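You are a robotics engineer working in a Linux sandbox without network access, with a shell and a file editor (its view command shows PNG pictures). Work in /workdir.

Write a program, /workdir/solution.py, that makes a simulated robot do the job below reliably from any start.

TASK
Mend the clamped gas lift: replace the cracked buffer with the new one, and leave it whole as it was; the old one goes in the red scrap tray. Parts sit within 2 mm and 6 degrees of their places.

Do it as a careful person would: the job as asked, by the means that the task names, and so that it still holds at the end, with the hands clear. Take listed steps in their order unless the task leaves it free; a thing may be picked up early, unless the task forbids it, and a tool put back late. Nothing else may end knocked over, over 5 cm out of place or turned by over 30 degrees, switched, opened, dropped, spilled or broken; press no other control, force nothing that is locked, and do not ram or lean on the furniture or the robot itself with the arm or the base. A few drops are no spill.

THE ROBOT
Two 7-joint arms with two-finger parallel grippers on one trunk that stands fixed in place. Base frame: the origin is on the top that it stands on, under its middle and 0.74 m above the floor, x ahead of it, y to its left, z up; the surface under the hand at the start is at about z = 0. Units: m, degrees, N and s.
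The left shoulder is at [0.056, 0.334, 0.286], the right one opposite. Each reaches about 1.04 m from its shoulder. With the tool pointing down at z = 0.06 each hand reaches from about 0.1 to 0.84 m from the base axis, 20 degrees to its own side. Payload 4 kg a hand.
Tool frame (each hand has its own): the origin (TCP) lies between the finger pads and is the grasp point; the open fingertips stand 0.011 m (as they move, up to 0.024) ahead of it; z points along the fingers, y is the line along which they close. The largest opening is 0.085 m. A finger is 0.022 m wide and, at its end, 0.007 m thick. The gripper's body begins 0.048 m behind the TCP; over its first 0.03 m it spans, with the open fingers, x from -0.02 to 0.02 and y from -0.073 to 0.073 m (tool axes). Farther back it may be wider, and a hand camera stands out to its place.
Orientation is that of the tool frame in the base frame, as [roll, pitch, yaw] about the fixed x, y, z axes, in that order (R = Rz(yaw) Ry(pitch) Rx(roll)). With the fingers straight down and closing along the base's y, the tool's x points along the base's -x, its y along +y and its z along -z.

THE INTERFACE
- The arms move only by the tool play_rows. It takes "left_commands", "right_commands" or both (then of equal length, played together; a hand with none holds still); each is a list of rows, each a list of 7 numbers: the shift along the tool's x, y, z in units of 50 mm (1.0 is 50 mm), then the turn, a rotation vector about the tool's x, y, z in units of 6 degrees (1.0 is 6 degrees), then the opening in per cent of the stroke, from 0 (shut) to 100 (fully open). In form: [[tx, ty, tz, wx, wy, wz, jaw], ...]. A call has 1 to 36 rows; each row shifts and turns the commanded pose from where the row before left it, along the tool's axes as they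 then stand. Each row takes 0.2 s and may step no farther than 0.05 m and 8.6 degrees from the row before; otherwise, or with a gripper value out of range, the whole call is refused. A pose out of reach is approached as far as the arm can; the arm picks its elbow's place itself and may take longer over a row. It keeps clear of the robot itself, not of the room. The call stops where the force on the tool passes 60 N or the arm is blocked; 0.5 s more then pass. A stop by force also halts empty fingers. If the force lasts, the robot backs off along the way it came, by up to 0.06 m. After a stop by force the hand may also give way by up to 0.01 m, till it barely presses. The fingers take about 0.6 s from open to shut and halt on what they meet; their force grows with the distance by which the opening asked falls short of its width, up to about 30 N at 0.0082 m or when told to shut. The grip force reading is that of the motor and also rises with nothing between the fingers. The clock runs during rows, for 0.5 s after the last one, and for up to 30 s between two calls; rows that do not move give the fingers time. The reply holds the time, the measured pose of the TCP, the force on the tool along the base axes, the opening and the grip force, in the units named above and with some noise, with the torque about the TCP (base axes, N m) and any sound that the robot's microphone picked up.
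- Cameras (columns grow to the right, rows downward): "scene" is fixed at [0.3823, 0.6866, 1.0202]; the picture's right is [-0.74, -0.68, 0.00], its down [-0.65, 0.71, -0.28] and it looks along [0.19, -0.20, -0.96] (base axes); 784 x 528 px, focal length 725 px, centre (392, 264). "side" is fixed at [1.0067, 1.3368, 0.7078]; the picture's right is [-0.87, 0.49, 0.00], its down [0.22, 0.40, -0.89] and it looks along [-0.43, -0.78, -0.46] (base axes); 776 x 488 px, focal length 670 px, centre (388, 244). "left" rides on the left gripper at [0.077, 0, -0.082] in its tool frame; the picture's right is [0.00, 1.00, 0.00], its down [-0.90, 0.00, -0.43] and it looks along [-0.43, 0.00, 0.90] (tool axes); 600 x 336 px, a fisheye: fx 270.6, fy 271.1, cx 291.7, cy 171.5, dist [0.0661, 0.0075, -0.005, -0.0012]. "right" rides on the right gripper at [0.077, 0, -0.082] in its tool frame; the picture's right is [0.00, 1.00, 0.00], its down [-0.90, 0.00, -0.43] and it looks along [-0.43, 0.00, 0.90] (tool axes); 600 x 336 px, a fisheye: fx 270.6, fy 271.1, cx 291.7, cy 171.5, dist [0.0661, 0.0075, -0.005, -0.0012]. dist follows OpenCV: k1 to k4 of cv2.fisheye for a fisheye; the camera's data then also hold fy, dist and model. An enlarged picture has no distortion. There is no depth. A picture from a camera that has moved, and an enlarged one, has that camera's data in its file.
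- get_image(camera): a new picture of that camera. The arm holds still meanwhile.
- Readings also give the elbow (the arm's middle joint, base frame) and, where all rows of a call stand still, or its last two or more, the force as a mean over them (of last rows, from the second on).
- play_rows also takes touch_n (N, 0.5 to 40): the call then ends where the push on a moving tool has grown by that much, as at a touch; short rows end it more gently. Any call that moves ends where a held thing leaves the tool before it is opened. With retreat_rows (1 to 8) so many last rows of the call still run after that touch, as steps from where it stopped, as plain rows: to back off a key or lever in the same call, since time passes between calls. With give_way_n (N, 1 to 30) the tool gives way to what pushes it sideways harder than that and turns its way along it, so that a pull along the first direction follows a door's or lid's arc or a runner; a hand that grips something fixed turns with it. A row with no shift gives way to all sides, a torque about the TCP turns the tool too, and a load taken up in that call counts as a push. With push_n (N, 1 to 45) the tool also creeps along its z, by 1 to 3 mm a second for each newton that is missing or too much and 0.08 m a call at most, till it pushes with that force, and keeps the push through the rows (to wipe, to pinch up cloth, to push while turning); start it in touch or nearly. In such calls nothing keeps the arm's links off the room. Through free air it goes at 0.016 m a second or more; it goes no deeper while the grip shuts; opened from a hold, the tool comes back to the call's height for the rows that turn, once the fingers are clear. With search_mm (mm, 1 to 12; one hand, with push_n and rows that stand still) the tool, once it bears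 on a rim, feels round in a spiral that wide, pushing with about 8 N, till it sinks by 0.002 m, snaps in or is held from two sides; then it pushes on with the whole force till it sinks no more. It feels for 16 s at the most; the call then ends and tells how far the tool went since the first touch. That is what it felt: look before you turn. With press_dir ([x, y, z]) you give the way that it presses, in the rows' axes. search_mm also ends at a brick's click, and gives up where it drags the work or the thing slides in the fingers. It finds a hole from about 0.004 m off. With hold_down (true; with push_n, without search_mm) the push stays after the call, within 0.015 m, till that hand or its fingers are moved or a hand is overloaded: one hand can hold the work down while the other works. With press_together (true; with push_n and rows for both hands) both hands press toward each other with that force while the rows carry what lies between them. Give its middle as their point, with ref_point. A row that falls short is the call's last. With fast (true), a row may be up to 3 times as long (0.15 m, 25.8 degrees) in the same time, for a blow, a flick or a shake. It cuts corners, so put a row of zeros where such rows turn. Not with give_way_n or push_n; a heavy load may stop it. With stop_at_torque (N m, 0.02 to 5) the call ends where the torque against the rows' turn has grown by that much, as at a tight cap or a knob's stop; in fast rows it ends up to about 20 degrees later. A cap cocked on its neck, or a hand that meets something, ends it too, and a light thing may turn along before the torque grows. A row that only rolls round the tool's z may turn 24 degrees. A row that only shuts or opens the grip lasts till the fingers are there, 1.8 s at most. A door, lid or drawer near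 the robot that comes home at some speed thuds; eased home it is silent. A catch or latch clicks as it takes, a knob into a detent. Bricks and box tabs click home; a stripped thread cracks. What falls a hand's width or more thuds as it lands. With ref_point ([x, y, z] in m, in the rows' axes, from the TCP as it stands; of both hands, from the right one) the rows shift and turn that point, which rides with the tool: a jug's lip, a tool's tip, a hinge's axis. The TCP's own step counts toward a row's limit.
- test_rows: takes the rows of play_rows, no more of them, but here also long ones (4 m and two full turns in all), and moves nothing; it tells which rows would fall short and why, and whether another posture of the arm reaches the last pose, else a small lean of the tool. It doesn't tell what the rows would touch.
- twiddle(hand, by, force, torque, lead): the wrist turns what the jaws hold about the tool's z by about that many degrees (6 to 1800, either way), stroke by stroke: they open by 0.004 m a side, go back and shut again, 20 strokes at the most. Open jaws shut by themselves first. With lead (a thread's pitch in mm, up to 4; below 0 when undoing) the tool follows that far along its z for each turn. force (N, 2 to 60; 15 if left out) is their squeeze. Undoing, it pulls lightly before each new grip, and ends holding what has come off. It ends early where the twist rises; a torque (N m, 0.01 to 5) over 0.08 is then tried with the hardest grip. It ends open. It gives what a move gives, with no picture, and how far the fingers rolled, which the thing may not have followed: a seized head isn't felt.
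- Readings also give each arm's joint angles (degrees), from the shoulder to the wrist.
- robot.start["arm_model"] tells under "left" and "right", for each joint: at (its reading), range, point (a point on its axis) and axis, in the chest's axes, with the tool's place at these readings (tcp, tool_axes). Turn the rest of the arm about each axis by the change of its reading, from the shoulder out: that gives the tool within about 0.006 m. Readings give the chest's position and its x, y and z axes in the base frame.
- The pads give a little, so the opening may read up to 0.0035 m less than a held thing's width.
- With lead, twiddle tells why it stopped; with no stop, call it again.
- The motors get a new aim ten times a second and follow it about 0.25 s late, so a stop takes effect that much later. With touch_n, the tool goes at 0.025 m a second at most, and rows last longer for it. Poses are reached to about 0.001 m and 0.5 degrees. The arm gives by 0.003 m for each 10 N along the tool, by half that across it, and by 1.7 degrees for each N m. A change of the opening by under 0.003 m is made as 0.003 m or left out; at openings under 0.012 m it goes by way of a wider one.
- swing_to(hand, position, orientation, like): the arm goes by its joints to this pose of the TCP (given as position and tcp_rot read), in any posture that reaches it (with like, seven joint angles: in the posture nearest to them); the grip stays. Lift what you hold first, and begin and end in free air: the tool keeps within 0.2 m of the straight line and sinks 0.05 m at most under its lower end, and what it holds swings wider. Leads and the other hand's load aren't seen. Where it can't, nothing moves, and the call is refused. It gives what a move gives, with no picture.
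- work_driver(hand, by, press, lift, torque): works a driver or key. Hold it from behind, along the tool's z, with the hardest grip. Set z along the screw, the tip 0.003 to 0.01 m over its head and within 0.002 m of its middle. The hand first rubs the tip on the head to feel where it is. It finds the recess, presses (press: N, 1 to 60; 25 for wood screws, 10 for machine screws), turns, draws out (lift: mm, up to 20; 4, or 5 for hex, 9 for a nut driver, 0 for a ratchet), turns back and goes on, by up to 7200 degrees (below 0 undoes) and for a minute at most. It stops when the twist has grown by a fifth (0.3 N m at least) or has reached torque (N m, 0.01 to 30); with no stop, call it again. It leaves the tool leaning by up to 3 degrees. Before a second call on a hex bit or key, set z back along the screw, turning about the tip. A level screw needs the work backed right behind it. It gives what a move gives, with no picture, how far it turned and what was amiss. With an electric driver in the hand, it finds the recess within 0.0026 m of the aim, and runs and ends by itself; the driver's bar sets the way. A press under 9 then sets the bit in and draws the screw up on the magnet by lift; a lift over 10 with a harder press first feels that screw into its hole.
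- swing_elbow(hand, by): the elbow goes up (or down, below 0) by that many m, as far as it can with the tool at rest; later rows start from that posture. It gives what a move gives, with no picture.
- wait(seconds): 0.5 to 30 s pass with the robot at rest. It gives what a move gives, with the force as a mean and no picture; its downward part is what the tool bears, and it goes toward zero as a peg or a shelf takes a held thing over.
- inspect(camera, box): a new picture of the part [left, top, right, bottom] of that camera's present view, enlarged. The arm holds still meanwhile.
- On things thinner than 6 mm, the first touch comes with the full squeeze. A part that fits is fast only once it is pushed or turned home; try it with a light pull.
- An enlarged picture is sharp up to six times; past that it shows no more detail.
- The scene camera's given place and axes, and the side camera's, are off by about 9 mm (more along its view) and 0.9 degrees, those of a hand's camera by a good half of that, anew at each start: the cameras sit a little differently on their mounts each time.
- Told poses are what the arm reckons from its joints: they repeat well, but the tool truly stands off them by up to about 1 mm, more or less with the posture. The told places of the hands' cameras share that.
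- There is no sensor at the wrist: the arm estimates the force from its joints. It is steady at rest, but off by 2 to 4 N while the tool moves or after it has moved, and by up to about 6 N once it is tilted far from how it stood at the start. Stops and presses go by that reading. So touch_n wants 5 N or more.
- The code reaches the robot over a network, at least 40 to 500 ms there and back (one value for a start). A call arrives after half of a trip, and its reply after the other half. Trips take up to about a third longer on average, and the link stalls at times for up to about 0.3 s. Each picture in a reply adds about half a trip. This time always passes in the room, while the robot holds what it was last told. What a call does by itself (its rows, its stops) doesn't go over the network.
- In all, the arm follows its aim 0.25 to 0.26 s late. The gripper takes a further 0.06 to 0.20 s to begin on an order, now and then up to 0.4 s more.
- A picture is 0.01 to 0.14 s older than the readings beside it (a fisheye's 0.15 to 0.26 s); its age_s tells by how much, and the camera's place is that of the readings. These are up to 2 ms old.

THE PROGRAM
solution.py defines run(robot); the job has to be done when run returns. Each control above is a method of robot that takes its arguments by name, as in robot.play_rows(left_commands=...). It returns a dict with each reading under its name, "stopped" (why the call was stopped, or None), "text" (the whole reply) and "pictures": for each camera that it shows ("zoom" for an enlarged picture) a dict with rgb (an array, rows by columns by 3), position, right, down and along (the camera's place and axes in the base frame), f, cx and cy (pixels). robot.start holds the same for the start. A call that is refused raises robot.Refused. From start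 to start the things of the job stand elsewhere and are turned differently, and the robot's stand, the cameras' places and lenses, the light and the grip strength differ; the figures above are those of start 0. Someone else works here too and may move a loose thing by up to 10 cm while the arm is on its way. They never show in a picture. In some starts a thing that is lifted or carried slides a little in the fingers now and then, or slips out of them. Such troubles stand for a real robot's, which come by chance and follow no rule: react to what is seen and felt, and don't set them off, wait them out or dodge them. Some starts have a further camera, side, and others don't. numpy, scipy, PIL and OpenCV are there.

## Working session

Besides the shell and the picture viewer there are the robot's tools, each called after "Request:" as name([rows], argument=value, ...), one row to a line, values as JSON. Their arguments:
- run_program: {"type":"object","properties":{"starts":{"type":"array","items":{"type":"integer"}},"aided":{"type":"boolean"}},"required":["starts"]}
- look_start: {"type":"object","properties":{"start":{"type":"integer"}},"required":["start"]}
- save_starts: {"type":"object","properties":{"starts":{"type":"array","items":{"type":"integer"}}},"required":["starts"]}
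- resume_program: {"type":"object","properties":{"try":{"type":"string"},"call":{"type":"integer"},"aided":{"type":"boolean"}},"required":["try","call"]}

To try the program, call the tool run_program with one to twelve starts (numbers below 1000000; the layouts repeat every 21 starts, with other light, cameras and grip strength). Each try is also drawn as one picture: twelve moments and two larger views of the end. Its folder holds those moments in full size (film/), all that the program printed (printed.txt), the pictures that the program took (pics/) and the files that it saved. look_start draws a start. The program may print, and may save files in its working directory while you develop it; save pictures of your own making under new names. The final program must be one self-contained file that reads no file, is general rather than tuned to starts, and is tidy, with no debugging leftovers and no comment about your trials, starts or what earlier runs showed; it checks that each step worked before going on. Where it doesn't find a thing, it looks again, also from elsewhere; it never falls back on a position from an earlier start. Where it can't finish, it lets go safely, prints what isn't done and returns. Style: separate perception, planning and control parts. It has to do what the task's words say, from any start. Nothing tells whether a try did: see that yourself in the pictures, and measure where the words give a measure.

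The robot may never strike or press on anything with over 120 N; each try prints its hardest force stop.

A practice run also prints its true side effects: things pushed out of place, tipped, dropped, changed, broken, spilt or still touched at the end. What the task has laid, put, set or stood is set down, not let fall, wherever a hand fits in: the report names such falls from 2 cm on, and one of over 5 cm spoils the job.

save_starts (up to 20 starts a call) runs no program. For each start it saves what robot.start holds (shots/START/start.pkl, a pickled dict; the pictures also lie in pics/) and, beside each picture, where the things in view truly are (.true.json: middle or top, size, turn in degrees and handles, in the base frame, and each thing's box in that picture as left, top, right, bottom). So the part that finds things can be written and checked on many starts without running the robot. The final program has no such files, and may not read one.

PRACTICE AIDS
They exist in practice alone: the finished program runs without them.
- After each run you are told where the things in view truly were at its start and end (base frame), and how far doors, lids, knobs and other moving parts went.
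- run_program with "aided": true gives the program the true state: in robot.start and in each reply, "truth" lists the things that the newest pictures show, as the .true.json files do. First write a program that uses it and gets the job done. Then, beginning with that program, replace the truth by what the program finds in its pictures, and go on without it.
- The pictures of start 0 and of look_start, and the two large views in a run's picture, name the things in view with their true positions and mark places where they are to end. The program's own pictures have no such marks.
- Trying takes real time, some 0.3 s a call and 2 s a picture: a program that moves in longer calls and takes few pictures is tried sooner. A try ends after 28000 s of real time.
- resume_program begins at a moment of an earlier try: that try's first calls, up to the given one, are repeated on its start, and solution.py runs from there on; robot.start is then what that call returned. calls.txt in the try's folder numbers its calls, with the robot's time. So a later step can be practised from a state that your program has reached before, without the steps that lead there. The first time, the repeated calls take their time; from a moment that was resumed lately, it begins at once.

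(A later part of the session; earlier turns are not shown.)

```bash
cd /workdir; cat dev/p5_job.py
```

```text
# =============================================================================
# The job
# =============================================================================

ATTEMPTS = 6
CAP_LEAN = 12.0  # the cap is set down with the hand this upright, and rocks onto its rim


class Job:
    """The steps of the repair, each of which checks its result."""

    def __init__(self, robot):
        self.robot = robot
        self.arm = Arm(robot)
        self.mount = Mount()
        self.parts = lift_parts()
        self.cap, _, self.sleeve, *_, self.old_buffer, self.new_buffer = self.parts
        self.lift = self.bench = self.tray = None
        self.held = self.grasp = None
        self.cap_is_fast = True

    # ---- looking ------------------------------------------------------------

    def close_look(self, solid, origin, margin, top=None):
        """An enlarged shot of where a solid is thought to be, or of its `top` m only."""
        bottom = origin[2] + (0 if top is None else max(0, solid.height - top))
        radius = solid.radius + margin
        points = np.vstack([circle(origin, radius, bottom), circle(origin, radius, origin[2] + solid.height)])
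        return self.arm.close_shot(self.mount, points)

    def tall_things(self):
        """Place, radius and height of what stands high on the bench."""
        things = [(self.lift, 0.026, CAP_TOP) if self.sleeve.on_rod else (self.lift, 0.015, ROD_TOP)]
        if self.sleeve.place is not None:
            things.append((self.sleeve.place, SLEEVE.radius + 0.002, SLEEVE.height))
        return things

    def survey(self):
        """Take a wide shot and enter it in the map. Returns the view and the cells that it shows."""
        shot, bench = self.arm.wide_shot(), self.bench
        view = self.mount.view(shot)
        margin = 0.014 if self.held is None else self.held.solid.radius + 0.012
        seen = view.contains(view.project(bench.cells)) & self.mount.clear_sight(shot, bench.cells, margin)
        seen &= flat_distance(bench.cells, view.position) < 1.3 * view.position[2]
        hidden = [bench.shadow(view.position, *thing) for thing in self.tall_things()]
        if bench.tone is None:
            bench.learn_tone(view, seen & ~hidden[0])
        bench.update(view, seen & ~np.any(hidden, axis=0))
        return view, seen & ~hidden[0]

    def obstacles(self, but=None):
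        """The tops of all that the hand must keep clear of, but for one part."""
        bench = self.bench
        heights = bench.heights()
        if self.tray is not None:
            heights[self.tray.outside(bench.cells) < -0.010] = 0
        for place, radius, height in self.tall_things():
            if but is None or place is not but.place:
                heights[flat_distance(bench.cells, place) < radius] = height
        if but is not None:
            heights[flat_distance(bench.cells, but.place) < but.solid.radius + 0.004] = 0
        return (bench.cells + heights[..., None] * UP)[heights > 0]

    def find_lift(self):
        """Find the lift in the room's pictures, then from close by with the hand's camera."""
        arm, shape = self.arm, outer_shape(self.parts[:3])
        pictures, home = self.robot.start["pictures"], np.array(self.robot.start["left_position"])
        for turn in (0, 25, -20):
            if turn:
                aside = Rotation.from_euler("z", turn, degrees=True).apply(home - SHOULDER) + SHOULDER
                arm.go(aside, easy_yaw(aside), 0)
                pictures = {name: self.robot.get_image(camera=name)["pictures"][name] for name in ("left", "scene")}
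            views = [View(pictures[name]) for name in ("left", "scene", "side") if name in pictures]
            for guess in [guess for view in views for guess in spot_lift(view)]:
                back = within_reach(at_height(guess - 0.03 * outward(guess), 0.25), 0, 0)
                arm.go(back, easy_yaw(guess), 0, FULL_OPENING, rest=2)
                for place in spot_lift(self.mount.view(arm.wide_shot())):
                    view = self.mount.view(self.close_look(shape, place, 0.02, top=0.05))
                    origin, score = fit_solid(view, shape, place, 0.015, 0.015)
                    if score > 0.8 * GOOD_FIT:
                        return view.point_at(view.project(origin + CAP_TOP * UP), CAP_TOP) * [1, 1, 0]
        raise Failure("the gas lift wasn't found")

    def gauge_lift(self):
        """Place the lift and the camera's mount exactly: by shots from four sides and a touch on the cap."""
        arm, shape = self.arm, outer_shape(self.parts[:3])
        for _ in range(3):
            lift, shots = self.find_lift(), []
            for back, z, turn in ((0.04, 0.25, 0), (0, 0.212, 270), (0.03, 0.215, 270), (0, 0.212, 180),
                                  (0, 0.212, 90), (0, 0.212, 0)):
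                tcp = within_reach(at_height(lift - back * outward(lift), z), 0, 0)
                arm.go(tcp, easy_yaw(lift) - turn, rest=2)
                shots.append(self.close_look(shape, lift, 0.014, top=0.04))
            mount, lift, misfit = calibrate(shots, shape, lift)
            if misfit < MM:
                break
        else:
            raise Failure("the pictures of the lift don't agree")
        arm.go(at_height(lift, TRAVEL), opening=0)
        lift[2] = arm.feel_height(CAP_TOP + SHUT_FINGERTIP) - SHUT_FINGERTIP - CAP_TOP
        self.mount = Mount(mount.offset - Mount.OFFSET - lift[2] * UP, mount.twist)
        self.lift = lift
        arm.rise(TRAVEL)

    def map_bench(self):
        """Map the bench from above and note where the tray and the new buffer are."""
        self.bench = Bench(self.lift)
        surveys = []
        for tcp, yaw in lookouts(self.lift)[2::-1]:
            self.arm.go(tcp, yaw, 0, FULL_OPENING, rest=2)
            surveys.append(self.survey())
        tray, score = max((self.bench.find_tray(view, seen) for view, seen in surveys), key=lambda find: find[1])
        self.tray = tray if score > GOOD_MATCH else None
        finds = [find for view, seen in surveys for find in self.bench.find_part(view, seen, self.new_buffer)]
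        self.new_buffer.place = max(finds, key=lambda find: find[1], default=(None,))[0]

    def search_poses(self, place):
        """Take the hand over a place and then over the whole bench, yielding a survey at each stop."""
        if place is not None:
            self.travel(place + 0.015 * outward(place), easy_yaw(place), self.upright_lean())
            yield self.survey()
        for tcp, yaw in lookouts(self.lift, place):
            self.arm.rise(TRAVEL)
            self.arm.go(tcp, yaw, 0, rest=2)
            yield self.survey()

    def find_tray(self):
        """Find the tray, and see it again from right above."""
        for _ in range(3):
            known = None if self.tray is None else self.tray.middle
            for view, seen in self.search_poses(known):
                tray, score = self.bench.find_tray(view, seen)
                if score > 1.6 * GOOD_MATCH:
                    self.tray = tray
                    if known is not None and flat_distance(known, tray.middle) < 0.012:
                        return
                    break
        raise Failure("the scrap tray wasn't found")

    def locate(self, part):
        """Find a part that is off the rod, and end with the hand over it."""
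        others = [other.place for other in self.parts if other is not part and other.place is not None]
        for _ in range(3):
            known = part.place
            for view, seen in self.search_poses(known):
                finds = self.bench.find_part(view, seen, part)
                finds.sort(key=lambda find: (0 if known is None else flat_distance(find[0], known)) - find[1])
                places = [place for place, _ in finds if all(flat_distance(place, other) > 0.012 for other in others)]
                if known is not None and flat_distance(known, self.arm.position) < 0.04:
                    places.insert(0, known)
                looks = (self.recognise(part, place) for place in places[:4])
                place = next((origin for origin in looks if origin is not None), None)
                if place is not None:
                    break
            else:
                break
            part.place = place
            if flat_distance(place, self.arm.position) < 0.04:
                self.bench.bare |= self.bench.shadow(view.position, place, part.solid.radius + 0.003,
                                                     part.solid.height)
                return place
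        raise Failure(f"the {part.name} wasn't found")

    def recognise(self, part, place):
        """Where exactly the part stands, if it is what a close look at this place shows."""
        view = self.mount.view(self.close_look(part.solid, place, 0.010, top=0.05))
        origin, score = fit_solid(view, part.solid, place, 0.009)
        if score < 1.25 * GOOD_FIT:
            raised = fit_solid(view, part.solid, place + 0.006 * UP, 0.012, 0.008)
            if raised[1] > score + 0.08 and raised[0][2] > place[2] + 1.5 * MM:
                origin, score = raised
        face = circle(origin, 0.9 * part.solid.radius, origin[2] + 0.95 * part.solid.height)
        tone = np.median(view.tones_at(face), axis=0) - self.bench.tone
        unlike = {other: np.linalg.norm((tone - other.tone) * [1, 1, 0.4]) for other in self.parts}
        return origin if score > GOOD_FIT and unlike[part] < min(unlike.values()) + 0.15 else None

    def shows_on_seat(self, part):
        """Look from where the hand is whether the part is on the rod, where it belongs."""
        seat = self.seat_of(part)
        view = self.mount.view(self.close_look(part.solid, seat, 0.008, top=0.04))
        origin, score = fit_solid(view, part.solid, seat, 1.5 * MM)
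        return score > 0.85 * GOOD_FIT and flat_distance(origin, seat) < 1.6 * MM

    def is_on_seat(self, part):
        self.travel(self.lift, easy_yaw(self.lift), 0, FULL_OPENING)
        return self.shows_on_seat(part)

    def check_grasp(self):
        """Look how the held part lies in the fingers now."""
        arm, part = self.arm, self.held
        origin = arm.position + arm.axes @ self.grasp.origin
        shot = self.close_look(part.solid, origin, 0.007)
        grasp, score = fit_grasp(self.mount, shot, part, self.grasp, arm.width)
        if score < GOOD_FIT:
            raise Setback(f"the {part.name} doesn't lie as it should in the fingers")
        self.grasp = grasp

    # ---- moving -------------------------------------------------------------

    def seat_of(self, part):
        loose = CAP_TRAVEL if part is self.cap and not self.cap_is_fast else 0
        return self.lift + (part.seat + loose) * UP

    def upright_lean(self):
        return 0 if self.held is None else self.grasp.lean

    def travel_height(self):
        """The TCP's height at which the hand and its load pass over the lift."""
        if self.held is None:
            return TRAVEL
        return max(TRAVEL, self.grasp.tcp_for(self.lift + (ROD_TOP + 0.014) * UP, 0)[2])

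    def travel(self, place, yaw, lean, opening=None):
        """Rise and go over a place."""
        z = self.travel_height()
        self.arm.rise(z)
        self.arm.go(within_reach(at_height(place, z), yaw, lean), yaw, lean, opening, rest=2)

    def close_on(self, part, grasp):
        """Close the fingers and make sure that it is the part which they hold."""
        arm = self.arm
        if not arm.grip(part.width, part.squeeze) or (not part.soft and arm.width < 0.87 * part.width):
            arm.release(part.opening)
            raise Setback(f"the fingers didn't close on the {part.name}")
        self.held, self.grasp = part, grasp

    def let_go(self):
        self.arm.release(self.held.opening)
        self.held = self.grasp = None

    def take_off(self, part):
        """Grip the topmost part and draw it off the rod."""
        arm, yaw = self.arm, easy_yaw(self.lift)
        grasp = planned_grasp(part, part.pinch, part.lean)
        tcp = grasp.tcp_for(self.seat_of(part), yaw)
        self.travel(tcp, yaw, grasp.lean, part.opening)
        arm.settle(tcp, [1.2 * MM, 1.2 * MM, 0.7 * MM])
        self.close_on(part, grasp)
        if part.solid in (RACE, CAGE):
            below = self.parts[self.parts.index(part) + 1]
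            arm.rise(tcp[2] + ROD_TOP - 0.003 - part.seat, step=0.006)
            if not self.shows_on_seat(below):
                arm.lower(tcp[2] + MM)
                raise Setback(f"the {below.name} clings to the {part.name}")
        arm.rise(self.travel_height(), step=0.006)
        part.on_rod = False

    def pull_cap(self, attempt):
        """Pull the cap off. The hand leans out and the elbow goes aside, where the arm is strongest."""
        arm, heading = self.arm, bearing(self.lift)
        grasp, yaw = planned_grasp(self.cap, 0.0007, 38 if attempt else 30), heading - 36
        tcp = grasp.tcp_for(self.lift + self.cap.seat * UP, yaw)
        self.travel(tcp, yaw, grasp.lean, self.cap.opening)
        arm.swing(tcp, yaw, grasp.lean, [-42 - heading, 60, -75, 82, 55, 50, -165])
        arm.settle(tcp, [1.2 * MM, 1.2 * MM, 0.7 * MM])
        self.close_on(self.cap, grasp)
        arm.move(arm.aim + 0.045 * UP, step=0.002)
        if arm.position[2] < tcp[2] + 0.02:
            arm.move(arm.position)
            self.let_go()
            raise Setback("the cap doesn't come off")
        self.cap.on_rod = self.cap_is_fast = False
        self.grasp = Grasp(grasp.origin, CAP_LEAN)
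        arm.go(arm.aim, lean=CAP_LEAN)
        arm.regain_posture()

    def set_down(self, place, yaw):
        """Lower the held part, which is over this place, until it or the fingertips rest; then let go."""
        arm, part, grasp = self.arm, self.held, self.grasp
        tcp = grasp.tcp_for(place, yaw)
        lowest_finger = (facing(yaw, grasp.lean) @ [0.011, 0, fingertip(part.width)])[2]
        rest = max(tcp[2], place[2] - lowest_finger)
        arm.go(at_height(tcp, rest + 0.036), yaw, grasp.lean)
        if arm.lower(rest - 2 * MM, step=0.005, touch_n=14) > 0.009:
            raise Setback(f"something is in the way under the {part.name}")
        part.place = place
        self.let_go()
        self.bench.mark(place, part.solid.radius + MM, bare=False)
        arm.rise(rest + 0.03, step=0.015)

    def park(self):
        """Stand the held part on a bare place of the bench."""
        part = self.held
        if part is self.sleeve:
            self.check_grasp()
        keep_from = [thing[0] for thing in self.tall_things()]
        if part is self.sleeve:
            keep_from += [place for place in (self.new_buffer.place, self.tray and self.tray.middle)
                          if place is not None]
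        place = None
        for _ in range(4):
            obstacles = self.obstacles()
            if place is not None:
                room = self.bench.distance_from(~self.bench.bare)[flat_distance(self.bench.cells, place) < MM]
                _, yaw, left = plan_hand(obstacles, place, [self.grasp], part.opening)
                if left > 0.002 and room.min() > part.solid.radius + 0.004:
                    self.travel(self.grasp.tcp_for(place, yaw), yaw, self.grasp.lean)
                    return self.set_down(place, yaw)
            place, yaw = plan_parking(self.bench, obstacles, part, self.grasp, keep_from,
                                      self.arm.reply["right_position"])
            if part is not self.sleeve:
                self.travel(place + 0.015 * outward(place), yaw, self.grasp.lean)
                self.survey()
        raise Setback(f"no place stays free for the {part.name}")

    def scrap(self):
        """Stand the held part in the tray and see that it is there."""
        part = self.held
        self.find_tray()
        place = self.tray.middle + TRAY_FLOOR * UP
        _, yaw, _ = plan_hand(self.obstacles(), place, [self.grasp], part.opening)
        if yaw is None:
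            raise Failure("the scrap tray is out of reach")
        self.travel(self.grasp.tcp_for(place, yaw), yaw, self.grasp.lean)
        self.set_down(place, yaw)
        if not self.is_in_tray(part):
            raise Setback(f"the {part.name} isn't in the tray")

    def is_in_tray(self, part):
        self.find_tray()
        view = self.mount.view(self.close_look(part.solid, self.tray.middle, 0.05))
        origin, score = fit_solid(view, part.solid, self.tray.middle + TRAY_FLOOR * UP, 0.03)
        return score > 0.8 * GOOD_FIT and self.tray.outside(origin) < -0.012

    def fetch(self, part):
        """Find a part on the bench and pick it up."""
        arm, place = self.arm, self.locate(part)
        pinch = 0.0 if part.thin else part.pinch
        grasps = [planned_grasp(part, pinch, part.lean + more) for more in (0, 12, 24)]
        grasp, yaw, room = plan_hand(self.obstacles(but=part), place, grasps, part.opening)
        if room < -0.002:
            raise Failure(f"the hand can't get at the {part.name}")
        above = part.solid.height - pinch + 0.028
        self.travel(grasp.tcp_for(place, yaw), yaw, grasp.lean, part.opening)
        arm.go(grasp.tcp_for(place, yaw) + above * UP, rest=2)
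        origin = self.recognise(part, place)
        if origin is None:
            raise Setback(f"the {part.name} isn't where it was")
        tcp = grasp.tcp_for(origin, yaw)
        arm.go(tcp + (above - 0.005) * UP)
        arm.lower(tcp[2] - (5 * MM if part.thin else 0), step=0.005, touch_n=16)
        if arm.position[2] > tcp[2] + (MM if part.thin else 3 * MM):
            raise Setback(f"the fingers don't get down round the {part.name}")
        self.close_on(part, Grasp(arm.axes.T @ (origin - arm.position) * [1, 0, 1], grasp.lean))
        part.place = None
        self.bench.mark(origin, part.solid.radius + 0.004, bare=True)
        arm.rise(arm.aim[2] + 0.02, step=0.006)

    def put_on(self):
        """Thread the held part on the rod and lower it to its seat; where it catches, try a little aside."""
        arm, part, yaw = self.arm, self.held, easy_yaw(self.lift)
        for aside in np.array([(0, 0, 0), (0.8, 0, 0), (-0.8, 0, 0), (0, 0.8, 0), (0, -0.8, 0)]) * MM:
            self.travel(self.grasp.tcp_for(self.lift, yaw), yaw, self.grasp.lean)
            self.check_grasp()
            if not 0.5 * part.lean - 3 < self.grasp.lean < 42:
                raise Setback(f"the {part.name} has turned in the fingers")
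            tcp = self.grasp.tcp_for(self.lift, yaw) + facing(yaw) @ aside
            arm.go(at_height(tcp, arm.aim[2]), lean=self.grasp.lean)
            arm.settle(tcp + (ROD_TOP + 2.5 * MM) * UP, [0.6 * MM, 0.6 * MM, 1.5 * MM])
            probe = 3.2 * MM if part.thin else 5 * MM
            if all(arm.get_past(tcp[2] + ledge, probe) for ledge in part.ledges):
                seat = tcp[2] + self.seat_of(part)[2] - self.lift[2]
                arm.lower(seat - 1.8 * MM, step=0.005)
                if abs(arm.position[2] - seat) < 2 * MM:
                    part.on_rod = True
                    self.let_go()
                    arm.rise(TRAVEL, step=0.015)
                    if self.is_on_seat(part):
                        return
                    raise Setback(f"the {part.name} isn't on its seat")
            arm.rise(self.travel_height(), step=0.006)
        raise Setback(f"the {part.name} doesn't go on the rod")

    def press_cap(self):
        """Press the cap with the shut fingertips until it clicks, and feel that it is home."""
        arm = self.arm
        home = self.lift[2] + CAP_TOP + SHUT_FINGERTIP
        for _ in range(3):
            self.travel(self.lift, easy_yaw(self.lift), 0, opening=0)
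            loose = arm.feel_height(home + CAP_TRAVEL)
            clicked = False
            while not clicked and arm.push < 47 and arm.aim[2] > home - 0.05:
                arm.lower(arm.aim[2] - 0.004, step=0.002)
                clicked = arm.heard("snap", "click") or arm.position[2] < loose - 0.7 * CAP_TRAVEL
            arm.rise(TRAVEL, step=0.01)
            if arm.feel_height(home) < home + (0.7 if clicked else 0.35) * CAP_TRAVEL:
                self.cap_is_fast = True
                arm.rise(TRAVEL)
                return
        raise Failure("the cap doesn't click home")

    # ---- steps --------------------------------------------------------------

    def recover(self, part):
        """After a setback: free the hand and find out whether the part is on the rod."""
        arm = self.arm
        if self.held is not None and not arm.loaded:
            part.place = None if part.on_rod else at_height(arm.position, self.lift[2])
            self.let_go()
        if self.held is not None and part.on_rod:
            self.let_go()
        arm.rise(self.travel_height(), step=0.015)
        arm.regain_posture()
        if self.held is not None:
            self.park()
        elif part.place is None or flat_distance(part.place, self.lift) < 0.04:
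            part.on_rod = self.is_on_seat(part)
            part.place = None if part.on_rod else self.lift

    def persevere(self, part, attempt_step):
        """Try a step again and again, with the hand freed in between."""
        setback = None
        for attempt in range(ATTEMPTS):
            try:
                if setback is not None:
                    self.recover(part)
                return attempt_step(attempt)
            except Setback as error:
                setback = error
        raise Failure(f"{part.name}: {setback}")

    def remove(self, part):
        def attempt_step(attempt):
            if not part.on_rod:
                self.fetch(part)
            elif part is self.cap:
                self.pull_cap(attempt)
            else:
                self.take_off(part)
            if part is self.old_buffer:
                self.scrap()
            else:
                self.park()
            self.arm.rise(TRAVEL)
            self.arm.regain_posture()

        self.persevere(part, attempt_step)

    def refit(self, part):
        def attempt_step(_):
            if not part.on_rod:
                self.fetch(part)
                self.put_on()

        self.persevere(part, attempt_step)

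    def check_scrap(self):
        if not self.is_in_tray(self.old_buffer):
            self.remove(self.old_buffer)

    def steps(self):
        stack = self.parts[:self.parts.index(self.old_buffer)]
        return [
            ("find the lift", self.gauge_lift),
            ("survey the bench", self.map_bench),
            *[(f"take off the {part.name}", lambda part=part: self.remove(part)) for part in stack],
            ("put the cracked buffer in the scrap tray", lambda: self.remove(self.old_buffer)),
            *[(f"fit the {part.name}", lambda part=part: self.refit(part))
              for part in [self.new_buffer] + stack[::-1]],
            ("press the cap home", self.press_cap),
            ("check the scrap tray", self.check_scrap),
        ]

    def withdraw(self):
        """Put down what is still held and take the hand away from the work."""
        arm = self.arm
        if self.held is not None:
            self.recover(self.held)
        arm.rise(TRAVEL)
        if self.lift is not None:
            tcp, yaw = lookouts(self.lift)[2]
            arm.go(tcp, yaw, 0, FULL_OPENING)


def run(robot):
    job = Job(robot)
    steps = job.steps()
    try:
        while steps:
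            steps[0][1]()
            steps.pop(0)
        print("The buffer is replaced, the lift is whole and the old buffer is in the scrap tray.")
    except (Failure, robot.Refused) as failure:
        print(f"Stopped: {failure}. Not done: {'; '.join(name for name, _ in steps)}.")
    try:
        job.withdraw()
    except (Failure, robot.Refused) as failure:
        print(f"The hand could not be withdrawn: {failure}.")
```

```bash
cd /workdir; cat dev/p3_planning.py dev/p4_control.py dev/hooks.py
```

```text
# =============================================================================
# Planning: reach, room for the hand, places to stand parts on
# =============================================================================

TRAVEL = 0.207      # height of the TCP at which the fingers pass over everything
SWING_SAG = 0.058   # the hand may sink this much while the arm changes its posture
AMPLE_ROOM = 0.012
LEANING_TURN = 1650  # lean times turn off the arm's plane, beyond which the wrist swings too wide


def bearing(place):
    return np.degrees(np.arctan2(place[1] - SHOULDER[1], place[0] - SHOULDER[0]))


def easy_yaw(place):
    """The yaw that keeps the camera on the robot's side and the wrist off its stop."""
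    return bearing(place) - 22


def outward(place):
    return at_height(place - SHOULDER, 0.0) / flat_distance(place, SHOULDER)


def wrist_of(tcp, yaw, lean):
    return tcp - facing(yaw, lean)[:, 2] * WRIST_TO_TCP


def within_reach(tcp, yaw, lean):
    """The pose drawn back towards the shoulder as far as the arm's length asks."""
    tcp = np.array(tcp, float)
    while np.linalg.norm(wrist_of(tcp, yaw, lean) - SHOULDER) > UPPER_ARM + FOREARM - 0.012:
        tcp -= 0.002 * outward(tcp)
    return tcp


def comfortable(tcp, yaw, lean):
    """Whether the arm holds this pose with its elbow up, neither stretched nor folded, and its wrist bent."""
    span = wrist_of(tcp, yaw, lean) - SHOULDER
    length = np.linalg.norm(span)
    if not 0.30 < length < UPPER_ARM + FOREARM - 0.012:
        return False
    dip = np.arccos((length ** 2 + FOREARM ** 2 - UPPER_ARM ** 2) / (2 * length * FOREARM))
    pitch = np.arcsin(span[2] / length) - dip
    ahead = outward(span + SHOULDER)
    forearm, fingers = np.cos(pitch) * ahead + np.sin(pitch) * UP, facing(yaw, lean)[:, 2]
    return forearm @ fingers < np.cos(np.radians(14)) and fingers @ ahead < forearm @ ahead


def room_for_hand(obstacles, tcp, yaw, lean, opening):
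    """The hand's least distance from the obstacles' tops; negative where it would run into one."""
    if len(obstacles) == 0:
        return np.inf
    x, y, z = ((obstacles - tcp) @ facing(yaw, lean)).T[..., None]
    x_from, x_to, y_from, y_to, front = hand_boxes(opening).T
    gaps = np.stack([np.maximum(x_from - x, x - x_to), np.maximum(y_from - abs(y), abs(y) - y_to), z - front])
    return (np.linalg.norm(np.maximum(gaps, 0), axis=0) + np.minimum(gaps.max(axis=0), 0)).min()


def plan_hand(obstacles, place, grasps, opening):
    """The grasp and yaw with which the hand fits best at a place. Returns them and the room left."""
    near = obstacles[flat_distance(obstacles, place) < 0.14]
    options = []
    for rank, grasp in enumerate(grasps):
        for turn in range(0, 310, 15):
            yaw = easy_yaw(place) - turn
            tcp = grasp.tcp_for(place, yaw)
            if abs((yaw - bearing(place)) * grasp.lean) < LEANING_TURN and comfortable(tcp, yaw, grasp.lean):
                room = min(room_for_hand(near, tcp, yaw, grasp.lean, opening), AMPLE_ROOM)
                options.append((room - 0.004 * rank - 4e-6 * turn, grasp, yaw, room))
                if room == AMPLE_ROOM:
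                    break
    if not options:
        return None, None, -np.inf
    return max(options, key=lambda option: option[0])[1:]


def plan_parking(bench, obstacles, part, grasp, keep_from, other_hand):
    """A bare place to stand the part on, and the yaw for that.

    Places are the better, the more room they have, and the farther they are from the
    bench's edges and from the points in `keep_from`.
    """
    cells = bench.cells[::3, ::3]
    room = bench.distance_from(~bench.bare)[::3, ::3] - part.solid.radius
    inland = bench.distance_from(bench.beyond())[::3, ::3]
    apart = np.min([flat_distance(cells, point) for point in keep_from], axis=0)
    radius = flat_distance(cells, SHOULDER)
    merit = (np.minimum(room, 0.034) + 0.3 * np.minimum(inland, 0.07) + 0.25 * np.minimum(apart, 0.14)
             - 0.1 * np.maximum(radius - 0.58, 0) + (-0.01 if part.solid is SLEEVE else 0.01) * radius)
    usable = (room > 0.008) & (radius > 0.37) & (radius < 0.68) & (flat_distance(cells, other_hand) > 0.23)
    plans = []
    for _ in range(25):
        if not usable.any():
            break
        place = cells[np.unravel_index(np.where(usable, merit, -1).argmax(), merit.shape)].copy()
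        _, yaw, left = plan_hand(obstacles, place, [grasp], part.opening)
        plans.append((left, place, yaw))
        if left >= 0.7 * AMPLE_ROOM:
            break
        usable &= flat_distance(cells, place) > 0.02
    left, place, yaw = max(plans, key=lambda plan: plan[0], default=(-1, None, None))
    if left < 0:
        raise Failure(f"there is no free place for the {part.name}")
    return place, yaw


def lookouts(lift, around=None):
    """Poses (TCP, yaw) from which the bench shows, those over `around` first."""
    ahead = outward(lift)
    poses = [] if around is None else [(at_height(around + shift * ahead, 0.26), 0) for shift in (0.04, -0.06)]
    poses += [(at_height(lift - back * ahead, z), turn)
              for turn in (0, 180, 90) for back, z in ((0.0, 0.24), (0.14, 0.32), (0.27, 0.32))]
    return [(within_reach(tcp, 0, 0), easy_yaw(tcp) - turn) for tcp, turn in poses]


# =============================================================================
# Control: the left arm, its fingers and its camera
# =============================================================================

class Dropped(Setback):
    """The load has left the fingers."""


class Arm:
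    """Moves the left hand and keeps account of the pose that it is told to hold."""

    def __init__(self, robot):
        self.robot = robot
        self.reply = robot.start
        self.lens = robot.start["pictures"]["left"]
        self.opening = min(self.width, FULL_OPENING)
        self.load_width = None
        self._aim_where_it_is()

    @property
    def position(self):
        return np.array(self.reply["left_position"], float)

    @property
    def axes(self):
        return Rotation.from_euler("xyz", self.reply["left_tcp_rot"], degrees=True).as_matrix()

    @property
    def width(self):
        return self.reply["left_gripper_width"]

    @property
    def loaded(self):
        return self.load_width is not None

    @property
    def push(self):
        """How hard the hand presses down."""
        return self.reply["left_force"][2]

    def heard(self, *sounds):
        lines = [line for line in self.reply["text"].splitlines() if line.startswith("heard")]
        return any(sound in line for sound in sounds for line in lines)

    def _aim_where_it_is(self):
        self.aim, self.aim_axes, self.drift = self.position, self.axes, np.zeros(3)
        across, fingers = self.aim_axes[:, 1], self.aim_axes[:, 2]
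        yaw = np.degrees(np.arctan2(-across[0], across[1]))
        wound = bearing(self.aim) - 176 - self.reply["left_joint angles"][6]
        self.yaw = yaw + 360 * round((wound - yaw) / 360)
        self.lean = np.degrees(np.arcsin(fingers @ np.cross(across, UP)))

    def _play(self, rows, **options):
        """Play rows; tells whether they ran to their end."""
        for first in range(0, len(rows), 36):
            self.reply = self.robot.play_rows(left_commands=rows[first:first + 36], **options)
            if self.reply["stopped"]:
                self._aim_where_it_is()
            if self.loaded and (not self.grips(self.load_width) or "left the tool" in (self.reply["stopped"] or "")):
                self.load_width = None
                raise Dropped("it left the fingers")
            if self.reply["stopped"]:
                return False
        return True

    def _row(self, shift=(0, 0, 0), turn=(0, 0, 0)):
        return [*(float(s) / 0.05 for s in shift), *(float(t) / 6 for t in turn), 100 * self.opening / FULL_OPENING]

    def move(self, position=None, yaw=None, lean=None, opening=None, step=0.04, rest=0, **options):
        """Move the aim along a straight line; tells whether nothing stopped it."""
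        position = self.aim if position is None else np.array(position, float)
        start = np.array([self.yaw, self.lean])
        end = np.array([self.yaw if yaw is None else yaw, self.lean if lean is None else lean])
        self.opening = self.opening if opening is None else float(opening)
        mismatch = np.degrees(Rotation.from_matrix(self.aim_axes.T @ facing(*start)).magnitude())
        count = int(np.ceil(max(np.linalg.norm(position - self.aim) / step, np.linalg.norm(end - start) / 7, 1)))
        targets = [facing(*start)] * int(mismatch > 1) + [facing(*angles) for angles in
                                                       np.linspace(start, end, count + 1)[1:]]
        rows, shift = [], (position - self.aim - self.drift) / len(targets)
        for target in targets:
            turn = Rotation.from_matrix(self.aim_axes.T @ target).as_rotvec(degrees=True)
            turn *= min(1, 8.4 / max(np.linalg.norm(turn), 1e-9))
            rows.append(self._row(self.aim_axes.T @ shift, turn))
            self.aim_axes = self.aim_axes @ Rotation.from_rotvec(turn, degrees=True).as_matrix()
        self.aim, self.drift, (self.yaw, self.lean) = position, np.zeros(3), end
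        return self._play(rows + [self._row()] * rest, **options)

    def go(self, position, yaw=None, lean=None, opening=None, step=0.04, rest=0):
        """Move through free air and make sure of arriving. The next move makes up for half of what is left."""
        position = np.array(position, float)
        yaw, lean = self.yaw if yaw is None else yaw, self.lean if lean is None else lean
        for _ in range(3):
            if not self.move(position, yaw, lean, opening, step, rest):
                raise Setback("the arm was stopped on its way")
            askew = Rotation.from_matrix(self.aim_axes.T @ self.axes).as_rotvec(degrees=True)
            if np.linalg.norm(self.position - position) < 3 * MM and np.linalg.norm(askew) < 0.8:
                self.drift = (self.position - position) / 2
                self.aim_axes = self.aim_axes @ Rotation.from_rotvec(askew / 2, degrees=True).as_matrix()
                return
            self._play([self._row()] * 2)
            self._aim_where_it_is()
        raise Setback("the arm doesn't get to where it should")

    def rise(self, z, step=0.04):
        """Go straight up to this height, or as near it as the arm reaches."""
        if self.aim[2] < z - MM:
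            self.go(within_reach(at_height(self.aim, z), self.yaw, self.lean), step=step)

    def settle(self, target, tolerance):
        """Come down on a point until it is met within `tolerance`, per axis. Tells what error is left."""
        self.go(target + 0.007 * UP, step=0.006)
        allowance = -0.6 * self.drift
        for attempt in range(5):
            if attempt:
                self.move(target + allowance + 0.005 * UP, step=0.005)
            self.move(target + allowance, step=0.003, rest=1)
            error = target - self.position
            if (np.abs(error) < tolerance).all():
                break
            allowance += np.clip(0.7 * error, -1.5 * MM, 1.5 * MM)
        return error

    def lower(self, z, step=0.004, **options):
        """Aim straight down for this height. Tells how far above it the hand stays."""
        self.move(at_height(self.aim, z), step=step, rest=1, **options)
        return self.position[2] - z

    def get_past(self, z, probe):
        """Aim gently `probe` below a height at which the load may catch; tells whether it got past."""
        if self.position[2] > z + 0.008:
            self.lower(z + 0.003, step=0.006)
        self.lower(z - probe, step=0.002)
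        return self.position[2] < z - 1.3 * MM

    def feel_height(self, expected):
        """The TCP's height where the hand, coming down, rests lightly on something near `expected`."""
        for z in expected + np.arange(3, -12, -3) * MM:
            if self.lower(z, step=0.003) > 2.2 * MM:
                return self.position[2]
        raise Setback("the fingers feel nothing where they should")

    def grips(self, width):
        """Whether the fingers bear on something of about this width."""
        least = max(0.7 * width, self.opening + 0.3 * MM)
        return least < self.width < width + 1.5 * MM and self.reply["left_grasp_force"] > 3

    def grip(self, width, opening):
        """Close to this opening; tells whether something of that width is held."""
        self.opening = opening
        self._play([self._row()] * 6)
        self.load_width = width if self.grips(width) else None
        return self.loaded

    def release(self, opening):
        self.load_width = None
        self.opening = float(opening)
        self._play([self._row()] * 3)

    def swing(self, position, yaw, lean, joints):
        """Rise, and go over a position in the posture nearest to these joint angles."""
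        z = self.aim[2] + SWING_SAG
        if not self.move(within_reach(at_height(self.aim, z), self.yaw, self.lean), step=0.02):
            raise Setback("the arm was stopped on its way")
        position = within_reach(at_height(position, z), yaw, lean)
        angles = Rotation.from_matrix(facing(yaw, lean)).as_euler("xyz", degrees=True)
        try:
            self.reply = self.robot.swing_to(hand="left", position=[float(v) for v in position],
                                             orientation=[float(v) for v in angles],
                                             like=[float(v) for v in joints])
        except self.robot.Refused as refusal:
            raise Setback("the arm can't change its posture here") from refusal
        if self.reply["stopped"]:
            self._aim_where_it_is()
            raise Setback("the arm was stopped while changing its posture")
        self.aim, self.aim_axes, self.drift = position, facing(yaw, lean), np.zeros(3)
        self.yaw, self.lean = yaw, lean

    def regain_posture(self):
        """Bring elbow and wrist back to the middle of their ranges if they have strayed."""
        joints = self.reply["left_joint angles"]
        if abs(joints[2]) > 30 or joints[3] < 12 or abs(joints[4]) > 80 or joints[5] > 110:
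            heading, yaw = bearing(self.aim), easy_yaw(self.aim)
            self.swing(self.aim, yaw, self.lean, [-heading, 45, 0, 70, 0, 65, heading - 176 - yaw])

    def wide_shot(self):
        return Shot(self.robot.get_image(camera="left")["pictures"]["left"], self.position)

    def close_shot(self, mount, points):
        """An enlarged picture that takes in these points."""
        view = View(self.lens, self.position + self.axes @ mount.offset, self.axes @ mount.axes)
        pixels = view.project(points)
        side = np.clip(np.ptp(pixels, axis=0).max(), 100, view.size.min() - 2)
        corner = np.clip((pixels.min(axis=0) + pixels.max(axis=0) - side) / 2, 0, view.size - side - 1)
        box = [int(v) for v in (*corner, *(corner + side))]
        return Shot(self.robot.inspect(camera="left", box=box)["pictures"]["zoom"], self.position)




# ---- development logging (not part of the final program)
import pickle as _pk, time as _time, traceback as _tb
np.set_printoptions(suppress=True, linewidth=200, precision=1)
_S={'n':0,'job':None,'shots':[],'truth':None}
def _mm(v): return np.round(np.asarray(v)*1000,1)
def _log(*a): print(f"[{_S['n']}]",*a)
class _Robot:
    def __init__(s,r):
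        s._r=r; s.start=r.start; s.Refused=r.Refused
        if 'left' not in (s.start.get('pictures') or {}): s.start={**s.start,'pictures':r.get_image(camera='left')['pictures']}
    def __getattr__(s,name):
        f=getattr(s._r,name)
        def g(**k):
            try: r=f(**k)
            except s._r.Refused as e: _log('REFUSED',name,e); raise
            _S['n']+=1
            if r.get('truth') and r.get('pictures'): _S['truth']=r['truth']
            ex=[x[:110] for x in r['text'].split('\n') if x.startswith(('heard','stopped','row','it ','the '))] if name in('play_rows','swing_to') else []
            if ex or name=='swing_to': _log('   !',name,*ex,'p',_mm(r['left_position']),'F',r['left_force'],'w',r['left_gripper_width'],'q',np.round(r['left_joint angles']).astype(int))
            return r
        return g
def _wrap(owner,name,after=None,before=None):
    isdict=isinstance(owner,dict); f=owner[name] if isdict else getattr(owner,name)
    def g(*a,**k):
        if before: before(*a,**k)
        try: r=f(*a,**k)
        except Setback as e:
            if not getattr(e,'_l',0): e._l=1; j=_S['job']; _log('SETBACK in',name,':',e,'p',_mm(j.arm.position),'aim',_mm(j.arm.aim),'w',j.arm.width,'q',np.round(j.arm.reply['left_joint angles']).astype(int))
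            raise
        if after: after(r,*a,**k)
        return r
    if isdict: owner[name]=g
    else: setattr(owner,name,g)
def _keep(r,arm,*a):
    _S['last']=r; j=_S['job']; ok,b=cv2.imencode('.png',np.ascontiguousarray(r.picture['rgb']))
    _S['shots'].append(dict(n=_S['n'],why=[f.name for f in _tb.extract_stack() if f.name not in('g','_keep','run','<lambda>')][-4:],pic={**r.picture,'rgb':None},png=b,tcp=r.tcp,w=arm.width,held=j.held and j.held.name,grasp=j.grasp and (j.grasp.origin,j.grasp.lean),truth=_S['truth']))
_wrap(Arm,'wide_shot',_keep); _wrap(Arm,'close_shot',_keep); _wrap(Arm,'go'); _wrap(Arm,'move')
_wrap(Arm,'settle',lambda r,arm,*a:_S.__setitem__('settle',f"{_mm(r)}/{_S['n']-_S['n0']}"),lambda *a:_S.__setitem__('n0',_S['n']))
_wrap(Arm,'feel_height',lambda r,arm,e:_log('  felt',_mm(r),'exp',_mm(e),'F',arm.push))
_G=globals()
_wrap(_G,'calibrate',lambda r,*a:_log('calib',_mm(r[0].offset),np.degrees(r[0].twist).round(2),_mm(r[1]),'misfit',_mm(r[2])))
_wrap(_G,'fit_solid',lambda r,*a,**k:_S.setdefault('fits',[]).append(r))
_wrap(_G,'fit_grasp',lambda r,m,s,p,g,w:_log('  grasp',_mm(g.origin),'->',_mm(r[0].origin),'lean %.1f->%.1f score %.2f w %.1f'%(g.lean,r[0].lean,r[1],w*1000)))
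_wrap(_G,'plan_hand',lambda r,*a:_S.__setitem__('hand',r))
def _tone(j,p):
    s=_S['last']; v=j.mount.view(s); o=_S['fits'][0][0]
    return (np.median(v.tones_at(circle(o,0.9*p.solid.radius,o[2]+0.95*p.solid.height)),axis=0)-j.bench.tone).astype(float).round(2).tolist()
def _h(): g,y,r=_S['hand']; return 'yaw %.0f lean %.0f room %.0f'%(y,g.lean,r*1000) if g else 'unreachable'
_wrap(Job,'map_bench',lambda r,j:_log('tray',j.tray and (_mm(j.tray.middle),int(j.tray.turn)),'buffer',None if j.new_buffer.place is None else _mm(j.new_buffer.place),'tone',j.bench.tone.astype(float).round(2).tolist()))
_wrap(Bench,'find_tray',lambda r,*a:_S.__setitem__('ts',r[1]))
_wrap(Job,'find_tray',lambda r,j:_log('  tray',_mm(j.tray.middle),j.tray.turn,'%.2f'%_S['ts']))
_wrap(Bench,'find_part',lambda r,*a:_S.__setitem__('fp',' '.join('%d,%d:%.2f'%(p[0]*1000,p[1]*1000,s) for p,s in sorted(r,key=lambda x:-x[1])[:4])))
_wrap(Job,'recognise',lambda r,j,p,pl:_log('  seen',p.name,_mm(pl),'->',None if r is None else _mm(r),[round(f[1],2) for f in _S['fits']],_tone(j,p),'|',_S.pop('fp',None) or _h()),lambda *a:_S.__setitem__('fits',[]))
_wrap(Job,'shows_on_seat',lambda r,j,p:_log('  seat',p.name,r,_mm(_S['fits'][-1][0]-j.seat_of(p))[:2],'%.2f'%_S['fits'][-1][1]))
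_wrap(Job,'is_in_tray',lambda r,j,p:_log('  intray',r,_mm(_S['fits'][-1][0]),'%.2f'%_S['fits'][-1][1]))
_wrap(Job,'close_on',lambda r,j,p,g:_log('grip',p.name,'w',_mm(j.arm.width),'ask',_mm(j.arm.opening),'g',j.arm.reply['left_grasp_force'],'z',_mm(j.arm.position[2]),'settle',_S.pop('settle','')))
_wrap(Job,'set_down',lambda r,j,pl,y:_log('  set',_mm(pl),_h(),'q',np.round(j.arm.reply['left_joint angles']).astype(int)))
_wrap(Arm,'get_past',lambda r,a,z,s:_log('  ledge',r,_mm(a.position[2]-z),'F',a.reply['left_force'],'settle',_S.pop('settle','')) if not r or 'settle' in _S else None)
_wrap(Job,'let_go',None,lambda j:_log('  seated dz',_mm(j.arm.position+j.arm.axes@j.grasp.origin-j.seat_of(j.held)),'F',j.arm.reply['left_force']) if j.held.on_rod else None)
for _n in('park','scrap','fetch','put_on','pull_cap','take_off','check_grasp','recover'): _wrap(Job,_n)
_wrap(Job,'recover',None,lambda j,p:_log('RECOVER',p.name))
_init=Job.__init__
def _i(s,r): _S['job']=s; _init(s,r)
Job.__init__=_i
_run=run
def run(robot):
    t=_time.time()
    try: _run(_Robot(robot))
    finally:
        j=_S['job']
        _pk.dump(dict(shots=_S['shots'],mount=(j.mount.offset,j.mount.twist),lift=j.lift,bare=j.bench and j.bench.bare,tone=j.bench and j.bench.tone),open('log.pkl','wb'))
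        print('calls',_S['n'],'pics',len(_S['shots']),'cpu %.0f'%_time.process_time(),'real %.0f'%(_time.time()-t))
        print(' '*2500)
```

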